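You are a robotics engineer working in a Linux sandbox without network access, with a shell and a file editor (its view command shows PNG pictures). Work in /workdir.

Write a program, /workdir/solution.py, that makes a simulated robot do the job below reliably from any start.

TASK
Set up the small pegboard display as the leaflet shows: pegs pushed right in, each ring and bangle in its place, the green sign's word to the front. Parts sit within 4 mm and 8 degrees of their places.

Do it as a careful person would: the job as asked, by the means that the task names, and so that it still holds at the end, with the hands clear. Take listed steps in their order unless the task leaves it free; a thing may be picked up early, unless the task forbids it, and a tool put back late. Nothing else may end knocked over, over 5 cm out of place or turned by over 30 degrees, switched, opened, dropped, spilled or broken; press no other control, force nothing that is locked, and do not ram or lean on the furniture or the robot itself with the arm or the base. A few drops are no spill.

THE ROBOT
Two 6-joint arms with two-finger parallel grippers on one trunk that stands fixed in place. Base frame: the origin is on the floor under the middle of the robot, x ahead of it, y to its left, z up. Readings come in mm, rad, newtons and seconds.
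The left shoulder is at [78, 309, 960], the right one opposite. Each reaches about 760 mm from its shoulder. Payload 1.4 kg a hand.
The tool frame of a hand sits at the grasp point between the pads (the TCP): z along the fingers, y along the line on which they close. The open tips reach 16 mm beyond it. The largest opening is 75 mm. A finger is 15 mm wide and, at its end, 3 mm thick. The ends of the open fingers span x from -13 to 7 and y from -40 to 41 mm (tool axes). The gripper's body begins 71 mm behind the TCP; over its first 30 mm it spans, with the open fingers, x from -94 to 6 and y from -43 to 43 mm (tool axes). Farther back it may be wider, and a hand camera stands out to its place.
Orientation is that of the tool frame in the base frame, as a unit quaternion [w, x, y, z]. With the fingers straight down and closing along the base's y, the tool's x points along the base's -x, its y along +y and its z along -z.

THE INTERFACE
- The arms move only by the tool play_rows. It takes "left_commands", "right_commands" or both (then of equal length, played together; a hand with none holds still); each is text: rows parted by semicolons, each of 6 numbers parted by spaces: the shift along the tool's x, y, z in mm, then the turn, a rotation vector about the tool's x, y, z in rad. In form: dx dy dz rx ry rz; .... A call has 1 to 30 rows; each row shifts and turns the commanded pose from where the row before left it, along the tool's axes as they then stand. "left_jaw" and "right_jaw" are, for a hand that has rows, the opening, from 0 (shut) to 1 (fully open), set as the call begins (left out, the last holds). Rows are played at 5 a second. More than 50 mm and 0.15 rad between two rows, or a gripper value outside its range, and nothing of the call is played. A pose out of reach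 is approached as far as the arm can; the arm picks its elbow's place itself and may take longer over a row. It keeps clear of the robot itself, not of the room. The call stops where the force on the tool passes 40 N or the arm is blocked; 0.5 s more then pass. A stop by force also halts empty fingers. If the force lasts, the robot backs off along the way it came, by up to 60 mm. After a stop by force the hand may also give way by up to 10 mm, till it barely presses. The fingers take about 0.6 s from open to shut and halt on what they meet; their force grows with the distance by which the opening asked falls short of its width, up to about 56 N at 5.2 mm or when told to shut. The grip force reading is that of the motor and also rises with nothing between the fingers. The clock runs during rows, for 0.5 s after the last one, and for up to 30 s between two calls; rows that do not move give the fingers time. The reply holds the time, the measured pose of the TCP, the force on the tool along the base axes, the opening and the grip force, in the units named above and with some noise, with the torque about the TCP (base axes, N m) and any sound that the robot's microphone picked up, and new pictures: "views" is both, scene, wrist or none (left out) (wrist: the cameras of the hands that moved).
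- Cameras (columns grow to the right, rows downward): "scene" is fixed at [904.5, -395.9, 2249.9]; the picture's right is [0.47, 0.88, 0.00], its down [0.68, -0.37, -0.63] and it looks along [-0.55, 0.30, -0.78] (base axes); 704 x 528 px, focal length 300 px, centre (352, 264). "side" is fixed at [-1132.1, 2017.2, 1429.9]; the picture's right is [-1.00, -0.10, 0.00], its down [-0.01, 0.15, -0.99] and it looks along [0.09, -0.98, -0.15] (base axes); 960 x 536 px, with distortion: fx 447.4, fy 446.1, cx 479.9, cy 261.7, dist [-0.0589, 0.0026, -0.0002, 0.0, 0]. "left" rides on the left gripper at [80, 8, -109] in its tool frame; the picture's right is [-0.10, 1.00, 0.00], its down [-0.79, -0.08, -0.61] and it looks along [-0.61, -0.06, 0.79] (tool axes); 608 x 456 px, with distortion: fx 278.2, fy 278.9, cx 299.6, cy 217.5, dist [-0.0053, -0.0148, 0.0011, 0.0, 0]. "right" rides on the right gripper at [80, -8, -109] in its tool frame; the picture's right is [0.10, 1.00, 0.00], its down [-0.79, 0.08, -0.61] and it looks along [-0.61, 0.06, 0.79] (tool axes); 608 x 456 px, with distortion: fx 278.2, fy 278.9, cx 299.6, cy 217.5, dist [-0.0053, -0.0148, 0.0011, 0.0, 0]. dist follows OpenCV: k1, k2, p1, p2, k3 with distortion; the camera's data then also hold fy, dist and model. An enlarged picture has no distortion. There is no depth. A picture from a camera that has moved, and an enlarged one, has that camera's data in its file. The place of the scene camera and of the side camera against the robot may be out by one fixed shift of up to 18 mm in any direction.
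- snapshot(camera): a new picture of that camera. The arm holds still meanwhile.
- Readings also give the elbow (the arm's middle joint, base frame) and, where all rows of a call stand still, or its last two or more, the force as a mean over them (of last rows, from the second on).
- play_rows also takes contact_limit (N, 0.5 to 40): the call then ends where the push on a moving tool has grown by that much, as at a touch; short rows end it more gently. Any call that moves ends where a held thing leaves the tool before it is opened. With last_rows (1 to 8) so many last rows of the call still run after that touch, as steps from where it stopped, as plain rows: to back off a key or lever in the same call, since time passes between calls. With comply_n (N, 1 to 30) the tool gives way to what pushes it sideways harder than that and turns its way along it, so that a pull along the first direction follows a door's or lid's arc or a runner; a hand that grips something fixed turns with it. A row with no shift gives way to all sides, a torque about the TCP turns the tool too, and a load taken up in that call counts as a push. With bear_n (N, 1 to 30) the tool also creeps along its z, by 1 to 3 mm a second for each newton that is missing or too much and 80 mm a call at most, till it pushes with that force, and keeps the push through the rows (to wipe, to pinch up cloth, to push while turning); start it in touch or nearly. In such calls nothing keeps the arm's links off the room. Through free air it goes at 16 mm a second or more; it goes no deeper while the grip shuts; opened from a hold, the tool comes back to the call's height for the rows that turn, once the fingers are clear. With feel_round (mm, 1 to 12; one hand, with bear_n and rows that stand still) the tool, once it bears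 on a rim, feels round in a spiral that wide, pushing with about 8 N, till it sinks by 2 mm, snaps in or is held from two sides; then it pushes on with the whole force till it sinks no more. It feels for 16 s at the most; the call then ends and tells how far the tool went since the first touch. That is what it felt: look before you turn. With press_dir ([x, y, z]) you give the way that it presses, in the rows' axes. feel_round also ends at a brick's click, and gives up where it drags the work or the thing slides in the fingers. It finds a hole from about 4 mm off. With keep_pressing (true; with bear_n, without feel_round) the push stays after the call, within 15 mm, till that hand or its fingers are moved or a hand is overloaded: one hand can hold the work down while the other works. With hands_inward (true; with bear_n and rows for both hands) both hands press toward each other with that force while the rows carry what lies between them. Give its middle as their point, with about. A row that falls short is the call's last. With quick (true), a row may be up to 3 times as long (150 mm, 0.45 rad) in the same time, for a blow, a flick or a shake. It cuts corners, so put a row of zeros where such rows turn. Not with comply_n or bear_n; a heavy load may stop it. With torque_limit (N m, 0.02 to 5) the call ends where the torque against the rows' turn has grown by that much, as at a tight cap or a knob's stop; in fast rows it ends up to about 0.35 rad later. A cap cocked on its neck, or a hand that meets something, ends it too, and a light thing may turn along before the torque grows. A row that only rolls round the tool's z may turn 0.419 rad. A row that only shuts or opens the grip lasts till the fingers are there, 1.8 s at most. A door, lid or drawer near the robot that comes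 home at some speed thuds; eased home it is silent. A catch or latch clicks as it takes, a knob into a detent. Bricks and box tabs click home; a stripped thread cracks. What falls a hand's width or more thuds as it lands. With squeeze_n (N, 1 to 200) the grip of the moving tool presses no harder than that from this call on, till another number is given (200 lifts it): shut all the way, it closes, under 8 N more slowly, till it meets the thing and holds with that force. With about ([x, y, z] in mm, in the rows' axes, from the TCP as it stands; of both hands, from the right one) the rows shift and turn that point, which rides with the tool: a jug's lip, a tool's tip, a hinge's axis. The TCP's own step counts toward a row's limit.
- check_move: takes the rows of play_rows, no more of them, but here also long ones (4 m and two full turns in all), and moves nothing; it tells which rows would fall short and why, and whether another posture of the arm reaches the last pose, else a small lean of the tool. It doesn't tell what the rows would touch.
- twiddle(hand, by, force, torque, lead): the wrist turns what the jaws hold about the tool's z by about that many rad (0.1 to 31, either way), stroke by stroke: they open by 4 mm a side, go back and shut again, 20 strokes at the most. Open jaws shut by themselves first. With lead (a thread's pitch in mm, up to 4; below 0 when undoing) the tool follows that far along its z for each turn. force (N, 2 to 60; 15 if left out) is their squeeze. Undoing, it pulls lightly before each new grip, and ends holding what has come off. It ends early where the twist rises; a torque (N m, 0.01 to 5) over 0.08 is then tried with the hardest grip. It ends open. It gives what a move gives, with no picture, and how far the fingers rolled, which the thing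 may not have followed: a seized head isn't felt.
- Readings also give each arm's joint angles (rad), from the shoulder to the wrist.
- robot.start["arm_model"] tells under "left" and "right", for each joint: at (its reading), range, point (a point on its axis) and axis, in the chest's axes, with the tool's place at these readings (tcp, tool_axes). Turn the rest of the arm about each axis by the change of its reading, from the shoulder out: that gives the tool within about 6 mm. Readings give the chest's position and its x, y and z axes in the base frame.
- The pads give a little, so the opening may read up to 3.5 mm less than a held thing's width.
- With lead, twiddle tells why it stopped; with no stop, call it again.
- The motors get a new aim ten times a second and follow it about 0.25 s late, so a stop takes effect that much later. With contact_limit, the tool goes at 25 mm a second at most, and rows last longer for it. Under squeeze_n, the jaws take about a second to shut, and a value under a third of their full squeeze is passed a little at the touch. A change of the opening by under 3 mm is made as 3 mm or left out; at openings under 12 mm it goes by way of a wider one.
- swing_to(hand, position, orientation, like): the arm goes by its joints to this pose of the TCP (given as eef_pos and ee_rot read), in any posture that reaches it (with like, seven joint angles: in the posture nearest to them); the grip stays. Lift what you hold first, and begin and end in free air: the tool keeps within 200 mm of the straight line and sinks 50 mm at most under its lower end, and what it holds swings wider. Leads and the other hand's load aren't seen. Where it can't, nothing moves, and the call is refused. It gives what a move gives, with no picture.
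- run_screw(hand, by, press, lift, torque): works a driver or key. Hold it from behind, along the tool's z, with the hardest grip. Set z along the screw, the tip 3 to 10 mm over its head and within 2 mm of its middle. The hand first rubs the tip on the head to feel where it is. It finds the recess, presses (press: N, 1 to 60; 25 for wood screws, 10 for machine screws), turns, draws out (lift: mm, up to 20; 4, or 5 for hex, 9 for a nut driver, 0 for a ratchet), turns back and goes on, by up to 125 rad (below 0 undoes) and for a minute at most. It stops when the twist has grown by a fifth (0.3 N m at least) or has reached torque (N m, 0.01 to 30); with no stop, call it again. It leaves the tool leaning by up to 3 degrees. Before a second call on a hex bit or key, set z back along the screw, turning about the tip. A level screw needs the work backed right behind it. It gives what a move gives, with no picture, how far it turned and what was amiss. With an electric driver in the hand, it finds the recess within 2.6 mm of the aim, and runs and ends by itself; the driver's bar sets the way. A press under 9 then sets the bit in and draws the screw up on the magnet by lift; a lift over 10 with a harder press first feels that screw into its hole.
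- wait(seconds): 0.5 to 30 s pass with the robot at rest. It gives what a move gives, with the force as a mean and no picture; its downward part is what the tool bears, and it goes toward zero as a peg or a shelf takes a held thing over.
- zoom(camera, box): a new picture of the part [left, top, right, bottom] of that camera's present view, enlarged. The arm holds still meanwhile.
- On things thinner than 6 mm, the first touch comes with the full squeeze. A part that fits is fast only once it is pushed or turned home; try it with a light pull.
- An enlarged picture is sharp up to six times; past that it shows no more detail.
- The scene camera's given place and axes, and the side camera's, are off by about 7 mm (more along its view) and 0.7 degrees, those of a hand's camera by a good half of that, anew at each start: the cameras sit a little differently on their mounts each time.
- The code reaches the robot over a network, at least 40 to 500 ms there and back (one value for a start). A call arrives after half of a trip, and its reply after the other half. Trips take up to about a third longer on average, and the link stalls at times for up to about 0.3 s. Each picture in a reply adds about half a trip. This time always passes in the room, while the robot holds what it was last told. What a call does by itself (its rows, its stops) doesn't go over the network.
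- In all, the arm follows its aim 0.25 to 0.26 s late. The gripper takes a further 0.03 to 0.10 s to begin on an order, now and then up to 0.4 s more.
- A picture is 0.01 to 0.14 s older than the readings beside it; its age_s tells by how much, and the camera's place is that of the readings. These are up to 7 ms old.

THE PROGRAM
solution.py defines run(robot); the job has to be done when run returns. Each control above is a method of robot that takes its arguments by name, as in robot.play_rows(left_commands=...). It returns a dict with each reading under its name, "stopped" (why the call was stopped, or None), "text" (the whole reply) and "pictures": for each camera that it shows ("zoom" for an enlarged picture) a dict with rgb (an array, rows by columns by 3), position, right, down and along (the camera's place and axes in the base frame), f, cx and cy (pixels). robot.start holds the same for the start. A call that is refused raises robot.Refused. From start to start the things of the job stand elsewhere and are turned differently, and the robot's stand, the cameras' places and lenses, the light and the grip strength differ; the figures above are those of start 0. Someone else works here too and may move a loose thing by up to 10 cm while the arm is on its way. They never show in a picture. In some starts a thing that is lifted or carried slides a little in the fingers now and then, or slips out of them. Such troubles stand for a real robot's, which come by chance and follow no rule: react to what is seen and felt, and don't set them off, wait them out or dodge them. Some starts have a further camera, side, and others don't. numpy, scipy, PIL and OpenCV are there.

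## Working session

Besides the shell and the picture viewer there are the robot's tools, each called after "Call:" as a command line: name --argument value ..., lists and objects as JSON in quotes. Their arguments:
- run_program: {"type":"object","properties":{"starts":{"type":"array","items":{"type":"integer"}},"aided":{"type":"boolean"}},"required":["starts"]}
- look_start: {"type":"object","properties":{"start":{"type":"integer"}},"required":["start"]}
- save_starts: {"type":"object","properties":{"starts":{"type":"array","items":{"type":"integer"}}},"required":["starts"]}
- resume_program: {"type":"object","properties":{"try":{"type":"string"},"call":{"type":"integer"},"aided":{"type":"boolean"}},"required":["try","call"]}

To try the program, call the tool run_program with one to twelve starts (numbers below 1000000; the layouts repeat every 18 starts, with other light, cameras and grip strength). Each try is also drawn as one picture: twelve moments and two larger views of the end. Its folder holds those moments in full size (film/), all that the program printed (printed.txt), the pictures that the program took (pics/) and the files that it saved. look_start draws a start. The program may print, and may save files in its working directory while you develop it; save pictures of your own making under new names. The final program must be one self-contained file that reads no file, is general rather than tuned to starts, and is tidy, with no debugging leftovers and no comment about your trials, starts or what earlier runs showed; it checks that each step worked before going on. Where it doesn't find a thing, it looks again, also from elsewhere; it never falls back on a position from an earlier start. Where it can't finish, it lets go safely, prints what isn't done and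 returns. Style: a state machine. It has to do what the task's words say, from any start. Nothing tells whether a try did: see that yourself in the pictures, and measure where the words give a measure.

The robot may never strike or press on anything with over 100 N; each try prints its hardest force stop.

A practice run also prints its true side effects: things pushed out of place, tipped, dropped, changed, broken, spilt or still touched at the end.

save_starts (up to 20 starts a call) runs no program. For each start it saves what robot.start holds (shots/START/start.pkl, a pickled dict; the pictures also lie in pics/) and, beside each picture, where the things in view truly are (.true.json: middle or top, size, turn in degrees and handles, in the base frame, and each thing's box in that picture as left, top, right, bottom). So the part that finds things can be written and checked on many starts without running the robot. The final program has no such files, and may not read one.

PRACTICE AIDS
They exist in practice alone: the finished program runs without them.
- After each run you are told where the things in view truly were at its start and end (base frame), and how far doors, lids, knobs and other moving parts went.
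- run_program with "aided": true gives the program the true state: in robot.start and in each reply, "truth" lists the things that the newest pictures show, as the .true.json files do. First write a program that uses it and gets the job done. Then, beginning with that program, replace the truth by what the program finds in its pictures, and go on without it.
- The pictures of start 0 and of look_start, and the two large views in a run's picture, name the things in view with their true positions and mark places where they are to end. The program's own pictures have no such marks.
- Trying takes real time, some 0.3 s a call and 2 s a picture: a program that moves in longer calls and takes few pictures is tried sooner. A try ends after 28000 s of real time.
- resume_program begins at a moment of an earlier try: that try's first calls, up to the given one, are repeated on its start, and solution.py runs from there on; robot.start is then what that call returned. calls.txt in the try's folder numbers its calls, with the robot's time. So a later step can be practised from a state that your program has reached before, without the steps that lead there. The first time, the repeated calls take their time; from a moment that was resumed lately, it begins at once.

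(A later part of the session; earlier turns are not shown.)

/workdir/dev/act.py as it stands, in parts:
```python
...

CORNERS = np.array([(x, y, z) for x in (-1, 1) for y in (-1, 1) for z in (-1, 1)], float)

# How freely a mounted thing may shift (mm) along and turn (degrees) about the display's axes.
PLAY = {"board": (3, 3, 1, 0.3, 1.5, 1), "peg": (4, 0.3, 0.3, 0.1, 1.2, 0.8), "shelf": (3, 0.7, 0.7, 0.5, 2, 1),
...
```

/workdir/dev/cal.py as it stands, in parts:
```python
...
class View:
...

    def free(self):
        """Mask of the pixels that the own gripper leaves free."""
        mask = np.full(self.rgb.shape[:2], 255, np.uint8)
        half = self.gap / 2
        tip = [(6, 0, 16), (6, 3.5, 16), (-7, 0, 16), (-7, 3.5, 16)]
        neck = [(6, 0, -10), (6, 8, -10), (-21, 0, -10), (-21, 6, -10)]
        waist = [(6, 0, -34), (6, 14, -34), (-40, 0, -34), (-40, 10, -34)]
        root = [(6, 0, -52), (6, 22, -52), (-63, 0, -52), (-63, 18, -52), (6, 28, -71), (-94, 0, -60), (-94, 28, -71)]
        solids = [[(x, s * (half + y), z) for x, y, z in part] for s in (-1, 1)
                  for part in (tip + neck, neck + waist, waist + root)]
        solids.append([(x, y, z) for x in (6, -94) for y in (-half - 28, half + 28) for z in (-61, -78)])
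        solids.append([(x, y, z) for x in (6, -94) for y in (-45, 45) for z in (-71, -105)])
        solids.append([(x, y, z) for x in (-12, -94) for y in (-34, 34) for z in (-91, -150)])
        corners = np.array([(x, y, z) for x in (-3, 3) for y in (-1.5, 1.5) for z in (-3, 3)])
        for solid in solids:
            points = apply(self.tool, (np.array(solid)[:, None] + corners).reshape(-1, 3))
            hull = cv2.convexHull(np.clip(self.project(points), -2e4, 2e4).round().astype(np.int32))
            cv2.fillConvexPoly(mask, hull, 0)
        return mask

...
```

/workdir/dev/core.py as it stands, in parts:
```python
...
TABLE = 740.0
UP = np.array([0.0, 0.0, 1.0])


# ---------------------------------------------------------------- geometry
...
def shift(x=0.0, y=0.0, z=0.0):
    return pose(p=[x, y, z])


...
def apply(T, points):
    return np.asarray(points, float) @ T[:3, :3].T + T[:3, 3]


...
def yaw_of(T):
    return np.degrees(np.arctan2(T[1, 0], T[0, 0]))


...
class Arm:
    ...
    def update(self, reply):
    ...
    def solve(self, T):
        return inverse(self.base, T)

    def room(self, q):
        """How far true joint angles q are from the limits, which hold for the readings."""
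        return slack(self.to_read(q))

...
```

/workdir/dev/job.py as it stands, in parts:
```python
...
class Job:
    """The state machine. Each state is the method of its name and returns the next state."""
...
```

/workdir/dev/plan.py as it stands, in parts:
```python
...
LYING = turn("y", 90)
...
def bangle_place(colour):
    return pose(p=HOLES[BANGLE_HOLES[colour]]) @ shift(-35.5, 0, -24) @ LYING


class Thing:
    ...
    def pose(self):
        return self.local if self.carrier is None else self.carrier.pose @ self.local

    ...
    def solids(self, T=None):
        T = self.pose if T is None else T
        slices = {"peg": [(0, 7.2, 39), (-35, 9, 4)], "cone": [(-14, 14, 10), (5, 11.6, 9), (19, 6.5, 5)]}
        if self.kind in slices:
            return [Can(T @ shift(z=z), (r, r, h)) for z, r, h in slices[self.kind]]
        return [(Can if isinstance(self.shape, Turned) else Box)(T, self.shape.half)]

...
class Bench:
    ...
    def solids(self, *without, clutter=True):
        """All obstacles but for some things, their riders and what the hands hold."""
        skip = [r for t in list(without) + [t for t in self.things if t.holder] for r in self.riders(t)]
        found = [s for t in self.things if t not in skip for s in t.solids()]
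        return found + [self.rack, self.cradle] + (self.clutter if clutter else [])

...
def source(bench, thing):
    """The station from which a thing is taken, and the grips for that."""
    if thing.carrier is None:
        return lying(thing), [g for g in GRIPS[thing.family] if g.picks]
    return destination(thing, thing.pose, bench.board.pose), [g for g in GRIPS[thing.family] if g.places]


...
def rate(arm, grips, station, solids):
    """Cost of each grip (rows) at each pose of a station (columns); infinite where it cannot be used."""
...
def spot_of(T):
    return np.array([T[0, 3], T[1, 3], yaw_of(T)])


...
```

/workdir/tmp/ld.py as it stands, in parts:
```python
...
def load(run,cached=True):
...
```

```bash
cd /workdir; cat dev/see.py; cat dev/find.py; cat dev/rec.py
```

```text
from cal import *
#BEGIN


# ---------------------------------------------------------------- shapes of the parts

def circle(centre, u, v, radius, n):
    """Points and tangents of a circle in the plane of the unit vectors u and v."""
    a = (np.arange(n) + 0.5)[:, None] * 2 * np.pi / n
    return centre + radius * (np.cos(a) * u + np.sin(a) * v), np.cos(a) * v - np.sin(a) * u


class Block:
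    """A box about its middle, less some boxes (middle, half size) and bores (middle, axis, radius, half length)."""

    def __init__(self, size, cuts=(), bores=(), spacing=4.0):
        self.half, self.bores = np.array(size) / 2, bores
        self.cuts = [(np.array(c, float), np.array(h, float)) for c, h in cuts]
        points, tangents = [], []
        for middle, half in [(np.zeros(3), self.half)] + self.cuts:
            low, high = np.maximum(middle - half, -self.half), np.minimum(middle + half, self.half)
            for k, (along, u, v) in enumerate(np.roll(np.eye(3), -k, 0) for k in range(3)):
                n = max(3, int((high - low)[k] / spacing))
                line = (low[k] + (high - low)[k] * (np.arange(n) + 0.5) / n)[:, None] * along
                for corner in (a * u + b * v for a in (low, high) for b in (low, high)):
                    around = sum(self.inside(line + corner + 0.2 * (a * u + b * v)) * 1 for a in (-1, 1) for b in (-1, 1))
                    points.append((line + corner)[around % 2 == 1])
                    tangents.append(np.tile(along, (len(points[-1]), 1)))
        for middle, axis, radius, length in bores:
            along, u, v = np.roll(np.eye(3), -axis, 0)
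            for end in (-1, 1):
                if abs(middle[axis] + end * length) >= self.half[axis]:
                    centre = np.array(middle) * (1 - along) + end * along * self.half
                    for found, part in zip((points, tangents), circle(centre, u, v, radius, 12 + int(radius))):
                        found.append(part)
        self.points, self.tangents = np.vstack(points), np.vstack(tangents)

    def inside(self, p):
        solid = np.all(np.abs(p) < self.half, -1)
        for middle, half in self.cuts:
            solid &= np.any(np.abs(p - middle) > half, -1)
        candidates = p[solid]
        kept = np.ones(len(candidates), bool)
        for middle, axis, radius, length in self.bores:
            d = (candidates - middle) ** 2
            kept &= (d[:, axis] > length ** 2) | (d.sum(1) - d[:, axis] > radius ** 2)
        solid[solid] = kept
        return solid

    def edges(self, eye):
        return self.points, self.tangents, np.ones(len(self.points), bool)


class Turned:
    """A body turned about z, from its outline of (radius, z) with z rising; it may have a bore."""

    def __init__(self, outline, bore=0.0, creases=()):
        self.r, self.z = np.array(outline, float).T
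        self.bore, self.half = bore, np.array([self.r.max(), self.r.max(), self.z.max()])
        rims = list(outline) + ([(bore, self.z[0]), (bore, self.z[-1])] if bore else [])
        circles = [circle([0, 0, z], np.eye(3)[0], np.eye(3)[1], r, min(int(4 + 4 * r), 28 + int(r))) for r, z in rims]
        self.points, self.tangents = (np.vstack(part) for part in zip(*circles))
        self.sharp = np.concatenate([[k in creases or k >= len(outline)] * len(c[0]) for k, c in enumerate(circles)])

    def inside(self, p):
        r = np.hypot(p[..., 0], p[..., 1])
        return (r < np.interp(p[..., 2], self.z, self.r, 0, 0)) & (r > self.bore)

    def edges(self, eye):
        z = np.arange(self.z[0] + 0.4, self.z[-1], 1.5)
        r = np.interp(z, self.z, self.r)
        slope = (np.interp(z + 0.05, self.z, self.r) - r) / 0.05
        c = (r - slope * (z - eye[2])) / max(np.hypot(eye[0], eye[1]), 1e-6)
        z, r, slope, c = (np.tile(v[np.abs(c) < 1], 2) for v in (z, r, slope, c))
        a = np.arctan2(eye[1], eye[0]) + np.arccos(c) * np.repeat([-1, 1], len(c) // 2)
        points = np.c_[r * np.cos(a), r * np.sin(a), z]
        tangents = unit(np.c_[slope * np.cos(a), slope * np.sin(a), np.ones(len(a))])
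        return np.vstack([self.points, points]), np.vstack([self.tangents, tangents]), np.r_[self.sharp, z > 1e9]


HOLES = {(row, column): np.array([0.0, 90.0 - 45 * column, 82.5 - 45 * row]) for row in range(4) for column in range(5)}
FOOT = Block((125, 300, 34), [((8.25, 0, 17), (9.4, 130.7, 28))], spacing=5.0)
BOARD = Block((18, 260, 235), bores=[(h, 0, 5.0, 10) for h in HOLES.values()], spacing=8.0)
SHELF = Block((50, 140, 17), [((0, y, -8.5), (30, 7.7, 7)) for y in (-45, 45)],
              [((0, y, 8.5), 2, 15.8, 3) for y in (-36, 36)], 3.0)
SIGN = Block((31.5, 140, 44), [((0, 0, -22), (9.5, 80, 12))], spacing=3.0)
PEG = Turned([(6.3, -39), (9, -36), (9, -32), (7, -30.2), (7, 21.3), (4.9, 21.5), (4.9, 37.4), (3.6, 38.8)], 0, (0, 1, 2))
CONE = Turned([(12.6, -24), (14, -22.6), (14, -13), (4.5, 22), (1.2, 24)], 0, (0,))
RING = Turned([(10.6, -4.5), (11.4, -2.2), (11.4, 2.2), (10.6, 4.5)], 9.0, (3, 0))
RINGED = Turned([(12.6, -24), (14, -22.6), (14, -13), (9, 5.4), (10.6, 5.5), (11.4, 7.8), (11.4, 12.2), (10.6, 14.5),
                 (9, 14.55), (6.5, 14.6), (4.5, 22), (1.2, 24)], 0, (0, 4, 7, 8))
BANGLE = Turned([(34, -8), (35.7, -4.3), (36.8, -1.2), (36.8, 1.2), (35.7, 4.3), (34, 8)], 31.3, (0, 5))


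# ---------------------------------------------------------------- fitting a shape to pictures

def tint(rgb):
    """Brightness, redness and blueness, as logarithms."""
    r, g, b = np.moveaxis(np.log(np.asarray(rgb, np.float32) + 8), -1, 0)
    return np.stack([(r + g + b) / 3, r - g, b - g], -1)


# Hue and its tolerance in degrees, least and greatest saturation, against the grey of the mat.
COLOURS = {"foot": (-58, 14, 0.36, 0.8), "board": (-60, 22, 0.09, 0.27), "peg": (-51, 9, 0.36, 0.85),
           "pine": (-63, 12, 0.25, 0.7), "shelf": (-39, 12, 0.2, 0.55), "cone": (146, 18, 0.22, 2.0),
           "gold": (-62, 14, 0.15, 0.8), "orange": (-61, 12, 0.55, 3.0), "pink": (22, 16, 0.25, 3.0),
           "purple": (58, 16, 0.3, 3.0), "teal": (-175, 16, 0.3, 3.0), "green": (-148, 18, 0.15, 2.0)}


def likeness(tints, colour):
    """How well tints match a colour, from 0 to 1; None stands for any colour."""
    if colour is None:
        return np.ones(tints.shape[:-1])
    hue, tolerance, least, most = COLOURS[colour]
    off = wrap(np.arctan2(tints[..., 2], tints[..., 1]) - np.radians(hue)) / np.radians(tolerance)
    saturation = np.maximum(np.hypot(tints[..., 1], tints[..., 2]), 1e-3)
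    return 1 / (1 + off ** 4) / (1 + (least / saturation) ** 8) / (1 + (saturation / most) ** 8)


def balance(views):
    """Takes each camera's grey from the mat."""
    grid = ground(220, 700, -350, 250, 6, TABLE)
    for arm in {v.arm for v in views}:
        tints = np.vstack([tint(v.sample(v.rgb, grid))[v.sample(v.open, grid) > 250] for v in views if v.arm is arm])
        bins, counts = np.unique((tints[:, 1:] / 0.04).round(), axis=0, return_counts=True)
        arm.grey = np.median(tints[np.abs(tints[:, 1:] - 0.04 * bins[counts.argmax()]).max(1) < 0.06], 0)


def hidden(eye, points, boxes):
    return np.any([box.hides(eye, points) for box in boxes] + [np.zeros(len(points), bool)], 0)


def outline(shape, T, view, boxes):
    """Visible edge points of a shape: places, pixels, normals in the picture, and whether they bound the shape."""
    eye = apply(inv(T), view.eye)
    points, tangents, sharp = shape.edges(eye)
    world = apply(T, points)
    pixels = view.project(world)
    keep = np.all((pixels > 3) & (pixels < view.size - 4), 1) & ~hidden(view.eye, world, boxes)
    keep[keep] = view.open[tuple(pixels[keep].astype(int).T[::-1])] > 0
    back = unit(eye - points)
    keep &= np.linalg.norm(np.cross(back, tangents), axis=1) > 0.25
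    points, tangents, sharp, back = points[keep], tangents[keep], sharp[keep], back[keep]
    across = unit(np.cross(back, tangents))
    steps = np.geomspace(0.4, 2 * shape.half.max(), 16)[:, None, None]
    front = np.array([shape.inside(points + s * 0.2 * across + steps * back).any(0) for s in (-1, 1)])
    behind = np.array([shape.inside(points + s * 0.2 * across - np.r_[0 * steps[:1], steps] * back).any(0) for s in (-1, 1)])
    body = front | behind
    bound = body[0] != body[1]
    keep = bound | (sharp & ~front.all(0) & body[0])
    across *= np.where(body[1] & bound, -1, 1)[:, None]
    points, across, tangents = points[keep], across[keep], tangents[keep]
    pixels = view.project(apply(T, points))
    along = unit(view.project(apply(T, points + 0.1 * tangents)) - pixels)
    normals = along[:, ::-1] * [1, -1]
    normals *= np.sign((normals * (view.project(apply(T, points + 0.1 * across)) - pixels)).sum(1))[:, None]
    return points, pixels, normals, bound[keep]


def edge_candidates(view, colour, pixels, normals, bound, reach):
    """Offsets (px) and strengths of the colour edges on each normal within the reach."""
    step = max(0.7, reach / 28)
    s = np.arange(-int(reach / step) - 4, int(reach / step) + 5) * step
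    image = view.blurred(step * 0.7)
    lines = 0
    for side in (-1.2 * step, 0, 1.2 * step):
        at = ((pixels + side * normals[:, ::-1] * [1, -1])[:, None] + s[:, None] * normals[:, None]).astype(np.float32)
        lines = lines + cv2.remap(image, at[..., 0], at[..., 1], cv2.INTER_LINEAR, borderMode=cv2.BORDER_REPLICATE) / 3
    change = np.linalg.norm(lines[:, 2:] - lines[:, :-2], axis=-1)
    like = np.maximum(likeness(tint(lines) - view.arm.grey, colour), 0.7 * (colour == "board") * (lines.min(-1) > 215))
    peak, before, after = change[:, 3:-3], change[:, 2:-4], change[:, 4:-2]
    offsets = s[4:-4] + step * 0.5 * (before - after) / np.minimum(before + after - 2 * peak, -1e-6) * (peak >= before) * (peak > after)
    inner, outer = np.maximum(like[:, :-8], like[:, 2:-6]), like[:, 8:]
    if colour == "cone":
        # The glossy cone mirrors the room along its outline and shows its own colour only farther in.
        deep = (0.6 * pixels + 0.4 * pixels.mean(0))[None].astype(np.float32)
        deep = tint(cv2.remap(image, deep[..., 0], deep[..., 1], cv2.INTER_LINEAR)) - view.arm.grey
        inner = np.maximum(inner, 0.8 * np.percentile(likeness(deep, colour), 75))
    belongs = np.where(bound[:, None], 0.3 * inner + 0.7 * np.clip(inner - outer, 0, 1), 0.6 * np.maximum(inner, outer))
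    contrast = peak / (lines[:, 4:-4].mean(-1) + 40)
    strength = contrast ** 2 / (contrast ** 2 + 0.07 ** 2) * (belongs + 0.03) * (peak >= before) * (peak > after)
    return offsets, strength


class Fit:
    """A fitted pose, the share of the outline that the pictures bear out, and how much outline was in view."""

    def __init__(self, T, support, seen, spread):
        self.pose, self.support, self.seen, self.spread = T, support, seen, spread


def fit(shape, colour, start, views, freedom, reach=6.0, boxes=(), frame=None):
    """Moves a shape from its starting pose until its edges lie on those of the pictures.

    freedom: standard deviations (mm, degrees) of the pose along and about the axes of the frame.
    A seventh unknown lets the whole outline swell or shrink, as bright parts of a picture spill over dark ones."""
    frame = start if frame is None else frame
    prior = np.diag(1 / np.r_[freedom[:3], np.radians(freedom[3:]), 0.4] ** 2)
    axes, T, total = frame[:3, :3], start, np.zeros(6)
    for search in (reach, reach / 2, min(reach / 4, 1.5), 0.0):
        pivot = apply(T @ inv(start), frame[:3, 3])
        rows, candidates = [], []
        for view in views:
            points, pixels, normals, bound = outline(shape, T, view, boxes)
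            if len(points) < 5:
                continue
            world = apply(T, points)
            slope = np.stack([((view.project(world + 0.1 * a) - pixels) * normals).sum(1) / 0.1 for a in np.eye(3)], 1)
            scale = np.median(np.linalg.norm(slope, axis=1))
            grain = max(0.8, 0.14 * scale)
            wide = max(search * scale, 4 * grain)
            offsets, strength = edge_candidates(view, colour, pixels, normals, bound, wide)
            best = np.argsort(-strength, 1)[:, :5]
            rows.append(np.c_[slope @ axes, np.cross(world - pivot, slope) @ axes, bound] / grain)
            candidates.append([np.take_along_axis(offsets, best, 1) / grain, np.take_along_axis(strength, best, 1),
                               np.full((len(points), 1), wide / grain)])
        if not rows:
            return Fit(start, 0.0, 0, np.array(freedom, float))
        J = np.vstack(rows)
        offsets, strength, wide = (np.vstack(part) for part in zip(*candidates))
        step = np.zeros(7)
        for narrow in np.geomspace(0.5, 0.18, 10):
            sigma = np.maximum(wide * narrow, 0.9)
            weight = strength * np.exp(-0.5 * ((offsets - (J @ step)[:, None]) / sigma) ** 2)
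            share = weight / (weight.sum(1, keepdims=True) + 0.12)
            w = share.sum(1) / sigma[:, 0] ** 2 / 4
            aim = (share * offsets).sum(1) / (share.sum(1) + 1e-9)
            H = J.T @ (J * w[:, None]) + prior
            step = np.linalg.solve(H, J.T @ (w * aim) - prior @ np.r_[total, 0])
        total += step[:6]
        T = pose(rot(axes @ step[3:6]), pivot + axes @ step[:3]) @ pose(p=-pivot) @ T
    near = np.abs(offsets - (J @ step)[:, None]) < 2
    spread = np.sqrt(np.diag(np.linalg.inv(H)))[:6] * [1, 1, 1, 57.3, 57.3, 57.3]
    return Fit(T, float(np.mean((strength * near).max(1) > 0.2)), len(J), spread)
from see import *
#BEGIN


# ---------------------------------------------------------------- finding the parts

FLAT = np.eye(4)
# Shape, colour, period of the turn about the vertical in degrees, and the ways it may lie: (orientation, height).
KINDS = {"foot": (FOOT, "foot", 180, [(FLAT, 17.0)]),
         "board": (BOARD, "board", 180, [(FLAT, 125.0)]),
         "shelf": (SHELF, "shelf", 180, [(FLAT, 8.5)]),
         "sign": (SIGN, "green", 180, [(FLAT, 22.0)]),
         "peg": (PEG, "peg", 360, [(turn("y", 90), 19.0)]),
         "cone": (CONE, "cone", 0, [(FLAT, 24.0)]),
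         "ring": (RING, "gold", 0, [(FLAT, 4.5)])}
KINDS.update({colour: (BANGLE, colour, 0, [(FLAT, 8.0)]) for colour in ("orange", "teal", "pink", "purple")})
COUNTS = {"peg": 6, "cone": 2, "ring": 2}
BENCH = (160, 860, -480, 520)
CELL = 2.0


def votes(picture, grid, views, boxes=(), steep=2):
    """Mean, over the views that see them, of a picture's values at the points of a grid."""
    total, weights = 0.0, 0.0
    for view in views:
        weight = (view.sample(view.open, grid) > 250) * np.abs(unit(grid - view.eye)[..., 2]) ** steep
        if len(boxes):
            weight[weight > 0] *= ~hidden(view.eye, grid[weight > 0], boxes)
        if weight.any():
            total, weights = total + weight * view.sample(picture(view), grid), weights + weight
    return (total / (weights + 0.012 * len(views)) + 0 * grid[..., 0]).astype(np.float32)


def coloured(colour):
    return lambda view: likeness(tint(view.blurred(0.5)) - view.arm.grey, colour).astype(np.float32)


def holed(view):
    """Dark spots on the board's colour."""
    image = view.blurred(1.0)
    closed = cv2.morphologyEx(image, cv2.MORPH_CLOSE, np.ones((17, 17), np.uint8))
    around = cv2.erode(likeness(tint(closed) - view.arm.grey, "board"), np.ones((9, 9), np.uint8))
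    return (np.clip((tint(closed) - tint(image))[..., 0] / 0.3, 0, 1) * around).astype(np.float32)


def stencil(shape, T):
    """Weights that score a shape's outline from above: positive on it, negative round it."""
    n = int((np.linalg.norm(shape.half) + 10) / CELL)
    grid = ground(-n * CELL, n * CELL + 1, -n * CELL, n * CELL + 1, CELL, 0)
    body = np.any([shape.inside(apply(inv(T), grid + z * UP)) for z in (-0.7 * shape.half.min(), 0, 3)], 0)
    away = cv2.distanceTransform(np.uint8(~body), cv2.DIST_L2, 3) * CELL
    rim = (away > 2.5) & (away < 9)
    return (body / body.sum() - rim / rim.sum()).astype(np.float32)


def peaks(scores, poses, grid, count, half):
    """The best poses by a stack of score maps, one map for each orientation."""
    best, which, found = scores.max(0), scores.argmax(0), []
    for _ in range(count):
        at = np.unravel_index(best.argmax(), best.shape)
        found.append((float(best[at]), moved(poses[which[at]], grid[at] * [1, 1, 0])))
        best[Box(found[-1][1], half).distance(grid + found[-1][1][2, 3] * UP) < 12] = -1
    return found


def guesses(kind, views, area, count, boxes=()):
    """Rough poses of things of a kind within an area of the bench, with their scores."""
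    shape, colour, period, ways = KINDS[kind]
    grid = ground(*area, CELL, 0)
    scores, poses = [], []
    for way, height in ways:
        turns = [shift(z=TABLE + height) @ turn("z", yaw) @ way for yaw in np.arange(-period / 2, period / 2 + 1e-6, 4)]
        if kind == "board":
            heights = {hole[2] for hole in HOLES.values()}
            maps = [votes(holed, grid + (TABLE + height + z) * UP, views, boxes, 0) for z in heights]
            vote = sum(cv2.GaussianBlur(cv2.dilate(m, np.ones((3, 3))), (0, 0), 2) for m in maps) / len(maps)
            for T in turns:
                steps = [(T[:3, :3] @ HOLES[0, column])[:2] / CELL for column in range(5)]
                scores.append(sum(np.roll(vote, step.round().astype(int), (0, 1)) for step in steps) / 5)
        else:
            level = TABLE + height + {"foot": 12, "sign": 16, "cone": -18}.get(kind, 1)
            vote = votes(coloured(colour), grid + level * UP, views, boxes)
            scores += [cv2.filter2D(vote, -1, stencil(shape, pose(T[:3, :3])), borderType=cv2.BORDER_CONSTANT) for T in turns]
        poses += turns
    taken = np.any([box.distance(grid + (TABLE + 12) * UP) < 6 + shape.half.min() for box in boxes], 0)
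    return peaks(np.array(scores) - taken, poses, grid, count, shape.half)


def resting_play(kind, T, reach, level=True):
    """How freely a thing on the bench may shift and turn in a fit, and the frame for that."""
    lift, lean = (1.0, 0.5) if level else (8.0, 2.0)
    if kind == "board":
        return [reach, reach, max(lift, 2), lean, 5.0, 5.0], T
    return [reach, reach, lift, lean, lean, 5.0], pose(p=T[:3, 3])


def refine(kind, T, views, boxes=(), reach=6.0, level=True):
    """Fits a thing that lies on the bench, from a rough pose."""
    play, frame = resting_play(kind, T, reach, level)
    return fit(*KINDS[kind][:2], T, views, play, reach, boxes, frame)


def find(kind, views, area=BENCH, count=1, boxes=(), level=True):
    """Fits of the things of a kind that the views show in an area, the most trustworthy first."""
    shape, fits = KINDS[kind][0], []
    for score, T in guesses(kind, views, area, count + 6, boxes):
        if score < 0.2 or len(fits) > count + 1 - sum(f.support > 0.8 for f in fits) // count:
            break
        starts = [T]
        if kind in ("foot", "peg"):
            starts.append(moved(turn("z", 180) @ pose(T[:3, :3]), T[:3, 3]))
        if kind in ("sign", "shelf"):
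            starts += [T @ shift(y=y) for y in (-10, 10)]
        if kind == "board":
            T = T @ shift(x=9 * np.sign(sum(T[:3, 0] @ (T[:3, 3] - v.eye) for v in views)))
            starts = [T @ shift(y=y) @ turn("y", lean) for y in (-45, 0, 45) for lean in (-3, 3)]
        best = max((refine(kind, S, views, boxes, 6.0 if level else 10.0, level) for S in starts), key=lambda f: f.support)
        best.score = score
        if not level or abs(best.pose[2, 3] - T[2, 3]) < 6:
            fits.append(best)
    fits.sort(key=lambda f: -f.support - f.score)
    return [f for n, f in enumerate(fits)
            if all(np.linalg.norm(f.pose[:3, 3] - g.pose[:3, 3]) > shape.half.min() + 8 for g in fits[:n])]


def reframe(M, views):
    """Moves the whole calibrated frame."""
    for arm in {v.arm for v in views}:
        arm.base = M @ arm.base
    for view in views:
        view.place()


def lettering(T, side, views, boxes):
    """Contrast of the print on one face of the sign; an unseen face gets a value between blank and printed."""
    y, z = np.meshgrid(np.arange(-58.0, 59), np.arange(-9.0, 13))
    face = apply(T, np.stack([0 * y + side * SIGN.half[0], y, z], -1))
    total, weights = 0.027 * 0.005, 0.005
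    for view in views:
        back = view.eye - face.mean((0, 1))
        detail = side * (back @ T[:3, 0]) / (back @ back) * view.f[0]
        seen = (view.sample(view.open, face) > 250) & ~hidden(view.eye, face.reshape(-1, 3), boxes).reshape(y.shape)
        if detail > 0.1 and seen.mean() > 0.6:
            light = tint(view.sample(view.rgb, face))[..., 0]
            marks = cv2.GaussianBlur(light - cv2.blur(light, (15, 1)), (0, 0), 1.3)
            total, weights = total + detail ** 2 * marks[seen].std(), weights + detail ** 2
    return total / weights


def level_by(things):
    """The move of the frame that puts fitted things (kind, pose) at their heights over a level bench."""
    points = np.array([T[:3, 3] for _, T in things])
    middle = points.mean(0)
    rows = np.c_[np.ones(len(points)), points[:, 1] - middle[1], middle[0] - points[:, 0]]
    short = TABLE + np.array([KINDS[kind][3][0][1] for kind, _ in things]) - points[:, 2]
    rise, *tilt = least_squares(lambda x: rows @ x - short, np.zeros(3), loss="cauchy", f_scale=0.7).x
    return pose(rot(np.r_[tilt, 0]), middle + rise * UP) @ pose(p=-middle)


def inventory(views):
    """Levels the calibrated frame and finds the kit: a list of (kind, pose)."""
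    feet = find("foot", views, level=False)
    if not feet:
        return []
    F = feet[0].pose
    reframe(shift(*F[:2, 3], TABLE + 17) @ turn("z", yaw_of(F)) @ inv(F), views)
    things, boxes = [], []
    for kind in KINDS:
        for found in find(kind, views, BENCH, COUNTS.get(kind, 1), boxes)[:COUNTS.get(kind, 1)]:
            if found.support > 0.45:
                things.append((kind, found.pose))
                boxes += [Box(found.pose, KINDS[kind][0].half)] * (kind in ("foot", "board"))

    def refined(level):
        return [(kind, refine(kind, T, views, boxes * (kind not in ("foot", "board")), 3.0, level).pose) for kind, T in things]

    M = level_by([thing for thing in refined(False) if thing[0] != "board"])
    reframe(M, views)
    things, boxes = [(kind, M @ T) for kind, T in things], [Box(M @ box.pose, box.half) for box in boxes]
    return [(kind, faced(T, views, boxes) if kind == "sign" else T) for kind, T in refined(True)]


def faced(T, views, boxes):
    """The pose of the sign, turned so that its word is on the front face."""
    return T @ turn("z", 180) if lettering(T, 1, views, boxes) > lettering(T, -1, views, boxes) else T


def matted(view):
    tints = tint(view.blurred(1.0)) - view.arm.grey
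    return np.float32((np.hypot(tints[..., 1], tints[..., 2]) < 0.075) & (tints[..., 0] < 0.22))
"development only: logs calls and saves state"
import pickle, time, io, numpy as np
np.set_printoptions(precision=2,suppress=True,linewidth=200)
class Rec:
    def __init__(s,robot):
        s.robot=robot; s.start=robot.start; s.Refused=robot.Refused; s.log=[]; s.n=0; s.truth=robot.start.get('truth')
    def __getattr__(s,name):
        if name.startswith('__'): raise AttributeError(name)
        f=getattr(s.robot,name)
        def g(**kw):
            s.n+=1; r=f(**kw)
            if r.get('truth'): s.truth=r['truth']
            s.log.append(dict(n=s.n,name=name,kw=kw,r={k:v for k,v in r.items() if k!='pictures'}))
            return r
        return g
    def save(s): pickle.dump(s.log,open('log.pkl','wb'))
    def mark(s,tag,state):
        class P(pickle.Pickler):
            def persistent_id(self,o): return 'robot' if o is s else None
        with open('mark_%s.pkl'%tag,'wb') as f: P(f).dump((s.n,s.start,state))
        print('MARK',tag,s.n)
    def load(s,path):
        class U(pickle.Unpickler):
            def persistent_load(self,o): return s
        s.n,s.start,state=U(open(path,'rb')).load(); return state
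```

```bash
cd /workdir; python - <<'E'
import re
s=open('dev/cal.py').read()
s=s.replace('''    def free(self):
        """Mask of the pixels that the own gripper leaves free."""''','''    def free(self, margin=(3, 1.5, 3)):
        """Mask of the pixels that the own gripper leaves free, with a margin (mm) along the tool's axes."""''')
s=s.replace('''        corners = np.array([(x, y, z) for x in (-3, 3) for y in (-1.5, 1.5) for z in (-3, 3)])
        for solid in solids:
            points = apply(self.tool, (np.array(solid)[:, None] + corners).reshape(-1, 3))''','''        for solid in solids:
            points = apply(self.tool, (np.array(solid)[:, None] + CORNERS * margin).reshape(-1, 3))''')
open('dev/cal.py','w').write(s)
s=open('dev/act.py').read()
s=s.replace('''CORNERS = np.array([(x, y, z) for x in (-1, 1) for y in (-1, 1) for z in (-1, 1)], float)

''','')
open('dev/act.py','w').write(s)
s=open('dev/core.py').read()
s=s.replace('''UP = np.array([0.0, 0.0, 1.0])
''','''UP = np.array([0.0, 0.0, 1.0])
CORNERS = np.array([(x, y, z) for x in (-1, 1) for y in (-1, 1) for z in (-1, 1)], float)
''')
open('dev/core.py','w').write(s)
s=open('dev/plan.py').read()
s=s.replace("shift(-35.5, 0, -24) @ LYING","shift(-35.5, 0, -25) @ LYING")
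open('dev/plan.py','w').write(s)
E
cat > tmp/build.py <<'E'
import re,sys
head='''"""Sets up the pegboard display as the leaflet shows.

Both hand cameras first survey the bench. From these pictures the program finds the arms' true kinematics and all
parts of the kit. A state machine then takes the parts through the leaflet's steps. Each part is looked at before it
is taken, in the hand, over its place and after it has been let go; what is amiss is searched for or done again.
"""
from contextlib import suppress
from enum import Enum, auto

'''
parts=[open('/workdir/dev/core.py').read().rstrip()+'\n']
for m in ('cal','see','find','plan','act','job'):
    parts.append(open('/workdir/dev/%s.py'%m).read().split('#BEGIN\n',1)[1].rstrip()+'\n')
open(sys.argv[1] if len(sys.argv)>1 else '/workdir/solution.py','w').write(head+''.join(parts))
E
python tmp/build.py tmp/built.py; wc tmp/built.py; python -c "import sys; sys.path.insert(0,'tmp'); import built"; cat tmp/ow.py; cat tmp/dryA.txt | tail -20; cat tmp/show.sh tmp/res.sh
export OMP_NUM_THREADS=1 OPENBLAS_NUM_THREADS=1; cd tmp; (python dry.py 6 7 8 10 12 > dryB.txt 2>&1 &) ; (python dry.py 14 15 16 17 > dryC.txt 2>&1 &)
```

```text
  2563  16431 126016 tmp/built.py
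"offline world"
from tr import *
from plan import *
def world(L):
    b,A,E=pickle.load(open('/workdir/tmp/w%d.pkl'%L,'rb'))
    for a in A: a.postures=easy_postures(a); a.read=park(a); a.way=np.zeros(6)
    for t in b.things: t.shape=KINDS[t.kind][0]
    return b,A,None
Arm.routes=0; Arm.synchronous=True
L2 (PREPARE 10s) slide[489.0, -21.0, 8.0] (PREPARE 10s) slide[491.0, -20.0, 8.0] | board:l2 | peg:r2 > | peg:r2 > | peg:r2 > | peg:l2 > | peg:r2 > | peg:r2 > | shelf:r6 > | ring:r3 | cone:r0 | ring:r3 | cone:r2 | orange:r6 | teal:r6 | pink:l3 | purple:r5 | sign:l4 [471, 159] 62s
L9 (PREPARE 9s) slide[508.0, -45.0, 12.0] | board:l3 | peg:r2 > | peg:r3 > | peg:r2 > | peg:r2 > | peg:r2 > | peg:r2 > | shelf:r7 > | ring:r3 | cone:r2 | ring:r5 | cone:r7 rest[370, 114] | cone:l1 | orange:r6 | teal:r0 | pink:r0 | purple:r5 | sign:l4 [477, 161] 53s
L11 (PREPARE 12s) slide[477.0, -6.0, 12.0] | board:l2 | peg:r2 > | peg:r2 > | peg:r2 > | peg:r2 > | peg:r2 > | peg:r2 > | shelf:l2 rest[257, 240] | shelf:r10 > | ring:r3 | cone:r1 | ring:r3 | cone:r6 rest[244, 184] | cone:l1 | orange:r6 | teal:r0 | pink:l2 | purple:l4 | sign:l3 [492, 165] 67s
L13 (PREPARE 9s) slide[523.0, 87.0, 16.0] 
   TROUBLE PICK cone: no hand can take the cone @['pick'] [12, 3] 15s
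L0 | ~shelf:l2 rest[412, 156] | ~cone:l7 rest[496, 170] slide[548.0, -13.0, 28.0] | board:l3 | peg:r3 > | peg:r4 > | peg:r3 > | peg:l3 > | peg:r3 > | peg:r2 > | shelf:r10 > | ring:r5 | cone:l1 | ring:r4 | cone:r7 rest[426, 184] | cone:l0 | orange:r5 | teal:r0 | pink:r0 | purple:r0 | sign:l4 [513, 171] 65s
L1 (PREPARE 11s) slide[507.0, 75.0, 16.0] | board:l2 | peg:l2 > | peg:r2 > | peg:r3 > | peg:l2 > | peg:l2 > | peg:r3 > | shelf:r11 > | ring:r3 | cone:r6 rest[272, 240] | cone:l2 | ring:r4 | cone:r2 | orange:r6 | teal:r6 | pink:l2 | purple:l3 | sign:l3 [481, 166] 63s
L3 
   TROUBLE PICK cone: no hand can take the cone @['pick'] [0, 0] 13s
L4 slide[549.0, -32.0, 24.0] | board:l3 | peg:r2 > | peg:r3 > | peg:r4 > | peg:l3 > | peg:l3 > | peg:r3 > | shelf:r11 > | ring:r5 | cone:r7 rest[328, 114] | cone:l1 | ring:r5 | cone:r7 rest[328, 114] | cone:l1 | orange:r6 | teal:r0 | pink:r8 | purple:r0 | sign:l4 [496, 168] 52s
L5 slide[524.0, 10.0, 16.0] | board:l2 | peg:r3 > | peg:r2 > | peg:r4 > | peg:l4 > | peg:l3 > | peg:r4 > | shelf:l10 > | ring:r3 | cone:r6 rest[328, 170] | cone:l2 | ring:r5 | cone:r7 rest[342, 184] | cone:l1 | orange:r2 | teal:r6 | pink:r0 | purple:r0 | sign:l4 [495, 170] 59s
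#!/bin/bash
# condensed log: show.sh RUN [from call]
awk -v c=${2:-0} -F'[][]' '$2>=c' /workdir/runs/$1/log.txt | grep -v "CARRY\|CHOOSE\|  grip\|  by " | sed 's/  */ /g; s/ sight//' | cut -c1-150
#!/bin/bash
# usage: res.sh folder call 'stop expression' ['before statement']
cat > /workdir/solution.py <<EOT
import sys; sys.path.insert(0,'/workdir/dev')
from dbg import *
def before(j):
    ${4:-pass}
def run(robot):
    resume(robot,'$1',$2,lambda j,s: $3,before)
EOT
```

```bash
cd /workdir/tmp; export OMP_NUM_THREADS=1; cat > t7.py <<'E'
from ow import *
np.set_printoptions(precision=1,suppress=True,linewidth=200)
for L in range(18):
    b,A,E=pickle.load(open('/workdir/tmp/w%d.pkl'%L,'rb'))
    print(L,' '.join('%s(%d,%d%s)'%(t.kind[:4],t.pose[0,3],t.pose[1,3],',%d'%yaw_of(t.pose) if t.kind in('foot','board','shelf','sign') else '') for t in b.things if t.kind!='peg'),'cradle(%d,%d)'%tuple(b.cradle.pose[:2,3]))
E
python t7.py; cat pv.py | head -40
```

```text
0 foot(654,-27,3) boar(642,285,85) shel(480,92,87) sign(639,186,101) cone(514,-75) cone(657,-278) ring(589,-245) ring(528,-166) oran(392,-232) teal(371,-345) pink(485,-240) purp(474,-335) cradle(391,-63)
1 foot(456,74,-3) boar(468,352,85) shel(283,288,10) sign(462,266,95) cone(506,-174) cone(558,-97) ring(422,-113) ring(477,-268) oran(248,-130) teal(230,-252) pink(348,-134) purp(339,-236) cradle(282,71)
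2 foot(512,-38,12) boar(466,276,-91) shel(269,148,71) sign(544,174,78) cone(357,-113) cone(571,-235) ring(466,-261) ring(454,-335) oran(250,-221) teal(237,-338) pink(360,-211) purp(375,-347) cradle(241,-27)
3 foot(579,121,1) boar(551,426,87) shel(388,278,-91) sign(560,349,89) cone(645,-71) cone(685,21) ring(601,-121) ring(556,-121) oran(365,-81) teal(358,-188) pink(464,-87) purp(475,-201) cradle(403,107)
4 foot(594,-32,7) boar(444,272,79) shel(410,153,-83) sign(588,164,95) cone(475,-85) cone(690,-360) ring(640,-288) ring(588,-294) oran(349,-232) teal(356,-338) pink(456,-237) purp(468,-345) cradle(370,-43)
5 foot(560,10,-5) boar(494,300,78) shel(398,191,-90) sign(592,206,88) cone(613,-299) cone(672,-147) ring(519,-196) ring(600,-228) oran(327,-178) teal(368,-297) pink(426,-193) purp(469,-300) cradle(358,21)
6 foot(484,47,8) boar(423,361,-87) shel(230,260,-86) sign(428,276,90) cone(455,-165) cone(531,-204) ring(415,-246) ring(348,-162) oran(199,-105) teal(185,-211) pink(307,-87) purp(321,-239) cradle(220,88)
7 foot(428,-30,0) boar(460,280,-86) shel(282,152,-91) sign(503,155,88) cone(548,-278) cone(525,2) ring(390,-258) ring(420,-360) oran(189,-199) teal(177,-315) pink(303,-214) purp(303,-331) cradle(235,-7)
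8 foot(506,75,-3) boar(371,354,84) shel(326,235,77) sign(518,276,83) cone(621,44) cone(605,-23) ring(579,-149) ring(491,-120) oran(272,-119) teal(251,-220) pink(388,-129) purp(367,-237) cradle(342,65)
9 foot(528,-29,-6) boar(535,285,-86) shel(342,144,64) sign(581,176,73) cone(394,-146) cone(638,-140) ring(609,-251) ring(479,-307) oran(285,-224) teal(283,-346) pink(390,-234) purp(389,-340) cradle(297,-38)
10 foot(659,-49,-174) boar(536,271,79) shel(437,170,88) sign(634,163,89) cone(479,-135) cone(766,-239) ring(545,-147) ring(713,-276) oran(412,-231) teal(423,-338) pink(527,-225) purp(531,-324) cradle(460,11)
11 foot(438,-5,5) boar(408,290,87) shel(323,203,84) sign(486,203,97) cone(420,-267) cone(537,-236) ring(487,-238) ring(403,-196) oran(193,-154) teal(189,-291) pink(296,-169) purp(301,-282) cradle(275,20)
12 foot(655,33,-179) boar(497,328,82) shel(308,214,2) sign(492,166,89) cone(492,22) cone(554,-77) ring(563,-154) ring(652,-191) oran(334,-181) teal(339,-291) pink(462,-81) purp(454,-285) cradle(338,-1)
13 foot(543,86,0) boar(472,370,-88) shel(383,254,-73) sign(545,288,89) cone(646,-170) cone(647,59) ring(643,-229) ring(640,-83) oran(351,-141) teal(350,-241) pink(479,-121) purp(470,-223) cradle(338,72)
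14 foot(530,116,-3) boar(490,405,71) shel(323,280,-88) sign(552,304,86) cone(408,8) cone(664,139) ring(594,-147) ring(502,-107) oran(312,-95) teal(294,-203) pink(412,-94) purp(413,-197) cradle(331,103)
15 foot(531,-3,5) boar(426,308,-83) shel(247,218,86) sign(495,202,99) cone(406,99) cone(498,-226) ring(505,-302) ring(440,-190) oran(230,-166) teal(234,-288) pink(348,-169) purp(355,-276) cradle(286,13)
16 foot(644,91,-6) boar(473,398,80) shel(450,294,-88) sign(627,301,72) cone(530,134) cone(667,-109) ring(579,-135) ring(603,-216) oran(345,-80) teal(355,-197) pink(468,-54) purp(449,-175) cradle(379,120)
17 foot(670,-120,17) boar(646,211,79) shel(426,134,-81) sign(645,92,88) cone(509,-142) cone(734,-339) ring(646,-320) ring(688,-395) oran(404,-277) teal(393,-400) pink(508,-288) purp(512,-402) cradle(415,-99)
"plan view of a bench"
from ow import *
COL=dict(foot=(60,120,180),board=(200,200,200),shelf=(80,100,200),sign=(60,160,60),peg=(40,140,220),cone=(220,140,60),ring=(0,220,255),orange=(0,140,255),teal=(160,160,0),pink=(200,120,255),purple=(200,40,140))
S=0.42
def px(p): return np.int32(np.round(np.stack([(520-np.asarray(p)[...,1])*S,(860-np.asarray(p)[...,0])*S],-1)))
def poly(im,s,c,t=-1):
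    pts=apply(s.pose,np.array([(a,b,d) for a in(-1,1) for b in(-1,1) for d in(-1,1)])*s.half)
    if isinstance(s,Can) and abs(s.pose[2,2])>.9: cv2.circle(im,tuple(px(s.pose[:3,3]).tolist()),int(s.half[0]*S),c,t)
    elif t<0: cv2.fillConvexPoly(im,cv2.convexHull(px(pts)),c)
    else: cv2.polylines(im,[cv2.convexHull(px(pts))],True,c,t)
def planview(b,label='',feet=()):
    im=np.full((int(700*S),int(1020*S),3),255,np.uint8)
    y,x=np.mgrid[:im.shape[0],:im.shape[1]]; P=np.stack([860-y/S,520-x/S,0*x+TABLE+1.],-1)
    im[b.clutter[0].distance(P)<0]=(170,170,170)
    poly(im,b.rack,(0,0,0),1); poly(im,b.cradle,(0,0,0),1)
    for t in b.things:
        for s in t.solids(): poly(im,s,COL[t.kind])
    F=b.foot.pose; cv2.line(im,tuple(px(apply(F,[8,-130,0])).tolist()),tuple(px(apply(F,[8,130,0])).tolist()),(0,0,0),2)
    cv2.circle(im,tuple(px(apply(F,[-45,0,0])).tolist()),2,(0,0,0),-1)
    for F in feet: poly(im,Box(F,FOOT.half),(0,0,255),1)
    for x in(400,500,600,700): cv2.line(im,tuple(px([x,520]).tolist()),tuple(px([x,495]).tolist()),(0,0,0),1)
    cv2.putText(im,label,(5,im.shape[0]-6),0,.5,(0,0,0)); im[:,-1]=0; im[-1]=0
    return im
if __name__=='__main__':
    ims=[]
    for L in range(18):
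        b,A,V=world(L); ims.append(planview(b,'L%d'%L))
        pickle.dump((b,A),open('b%d.pkl'%L,'wb')) if 0 else None
    sheet(ims,4,'m.png')
```

```bash
cd /workdir/tmp; export OMP_NUM_THREADS=1; cat > t8.py <<'E'
from ow import *
from job import *
np.set_printoptions(precision=1,suppress=True,linewidth=200)
for L in (3,13):
    d,state=pickle.load(open('dry%d.pkl'%L,'rb'))
    j=Job.__new__(Job); j.__dict__.update(d)
    for t in j.bench.things: t.shape=KINDS[t.kind][0]
    th=j.step.thing; print(L,th.kind,th.pose[:3,3],spot_of(j.bench.foot.pose),None if j.course is None else j.course[-1])
    st,grips=source(j.bench,th)
    for a in j.arms:
        print(a.name,rate(a,grips,st,j.bench.solids(th)).min(1), rate(a,grips,st,[]).min(1))
        tools=st.poses[None]@np.array([g.pose for g in grips])[:,None]
        print('   room',a.room(a.solve(tools)).max(1).round(2).tolist())
E
python t8.py; cat dryB.txt dryC.txt
```

```text
3 cone [685.1  21.8 764.1] [579.8 121.4   1.1] [604.  136.4  32. ]
left [inf inf inf inf inf inf inf inf] [inf inf inf inf inf inf inf inf]
   room [-0.21, -0.21, -0.21, -0.21, -0.21, -0.21, -0.21, -0.21]
right [inf inf inf inf inf inf inf inf] [inf inf inf inf inf inf inf inf]
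   room [-0.2, -0.2, -0.2, -0.2, -0.2, -0.2, -0.2, -0.2]
13 cone [647.3  59.5 764.1] [523.1  87.   16. ] None
left [inf inf inf inf inf inf inf inf] [inf inf inf inf inf inf inf 0.6]
   room [-0.05, -0.21, -0.21, -0.21, -0.21, -0.21, -0.21, 0.6]
right [inf inf inf inf inf inf inf inf] [inf inf inf inf inf inf inf inf]
   room [-0.21, -0.21, -0.21, -0.21, -0.21, -0.21, -0.21, -0.21]
```

```bash
cd /workdir; for r in runs/04[7-9]_start11 runs/05[0-6]_start11; do echo $r; grep -A14 "PICK cone" $r/log.txt | grep -i "grip\|by \|TROUBLE\|held" | head -6 | cut -c1-170; done; cat tmp/dryB.txt tmp/dryC.txt; ls dev/*.bak* tmp/*plan* 2>/dev/null
```

```text
runs/047_start11
runs/048_start11
runs/049_start11
runs/050_start11
runs/051_start11
[642]   grip right 10.2
[644]   by right 3
[646]   sight cone held  sup 0.97 n 80 d [-0.5  1.3  0. ] [-1.1 -0.   0.8] err [ 1.5  1.  -0. ]
[649]   sight cone held  sup 0.93 n 81 d [-0.1 -0.1  0.3] [-0.2  0.1  0.2] err [-0.2  0.9  0.4]
[653]   sight cone held  sup 0.71 n 97 d [ 0.8 -1.  -0.4] [ 0.3 -0.3 -0.3] err [1.1 0.4 0.4]
[658]   grip left 27.0
runs/052_start11
runs/053_start11
[733]   grip right 0.0
[734]   TROUBLE the cone is not where it was ['pick']
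[745]   TROUBLE the cone is not where it was ['check', 'observe']
runs/054_start11
[733]   grip right 26.8
[735]   by right 6
[737]   sight cone held  sup 1.00 n 56 d [0.1 0.8 1.2] [-0.2 -0.8  0. ] err [0.9 0.4 0.2]
[740]   sight cone held  sup 1.00 n 57 d [-0.2  0.   0. ] [ 0.1  0.9 -0.1] err [-0.8  0.1  1.9]
[743]   sight cone held  sup 1.00 n 55 d [-0.1  0.   0.1] [-0.   0.6  0. ] err [-0.8  0.4  1.6]
[750]   sight cone held  sup 1.00 n 56 d [-0.  -0.   0.1] [ 0.   0.4 -0. ] err [ 0.2 -0.1  1.8]
runs/055_start11
[765]   TROUBLE the cone is not where it was ['pick', 'approach']
[772]   TROUBLE no camera gets the view that is needed ['check', 'view_from']
[779]   TROUBLE the cone is not where it was ['pick', 'approach']
[793]   TROUBLE the cone is not where it was ['pick', 'approach']
runs/056_start11
[772]   grip left 26.8
[774]   by left 1
[776]   sight cone held  sup 1.00 n 84 d [-0.3  0.8  0.8] [-0.3  0.6 -0.4] err [ 0.6 -0.  -0.3]
[780]   sight cone held  sup 0.62 n 73 d [0.8 0.8 1.5] [0.4 3.  0. ] err [ 1.6 -1.2 -2.6]
[783]   TROUBLE the shelf is not where it was ['place', 'observe']
L14 (PREPARE 18s) slide[523.0, 102.0, 16.0] 
   TROUBLE PICK cone: no hand can take the cone @['pick'] [12, 3] 27s
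```

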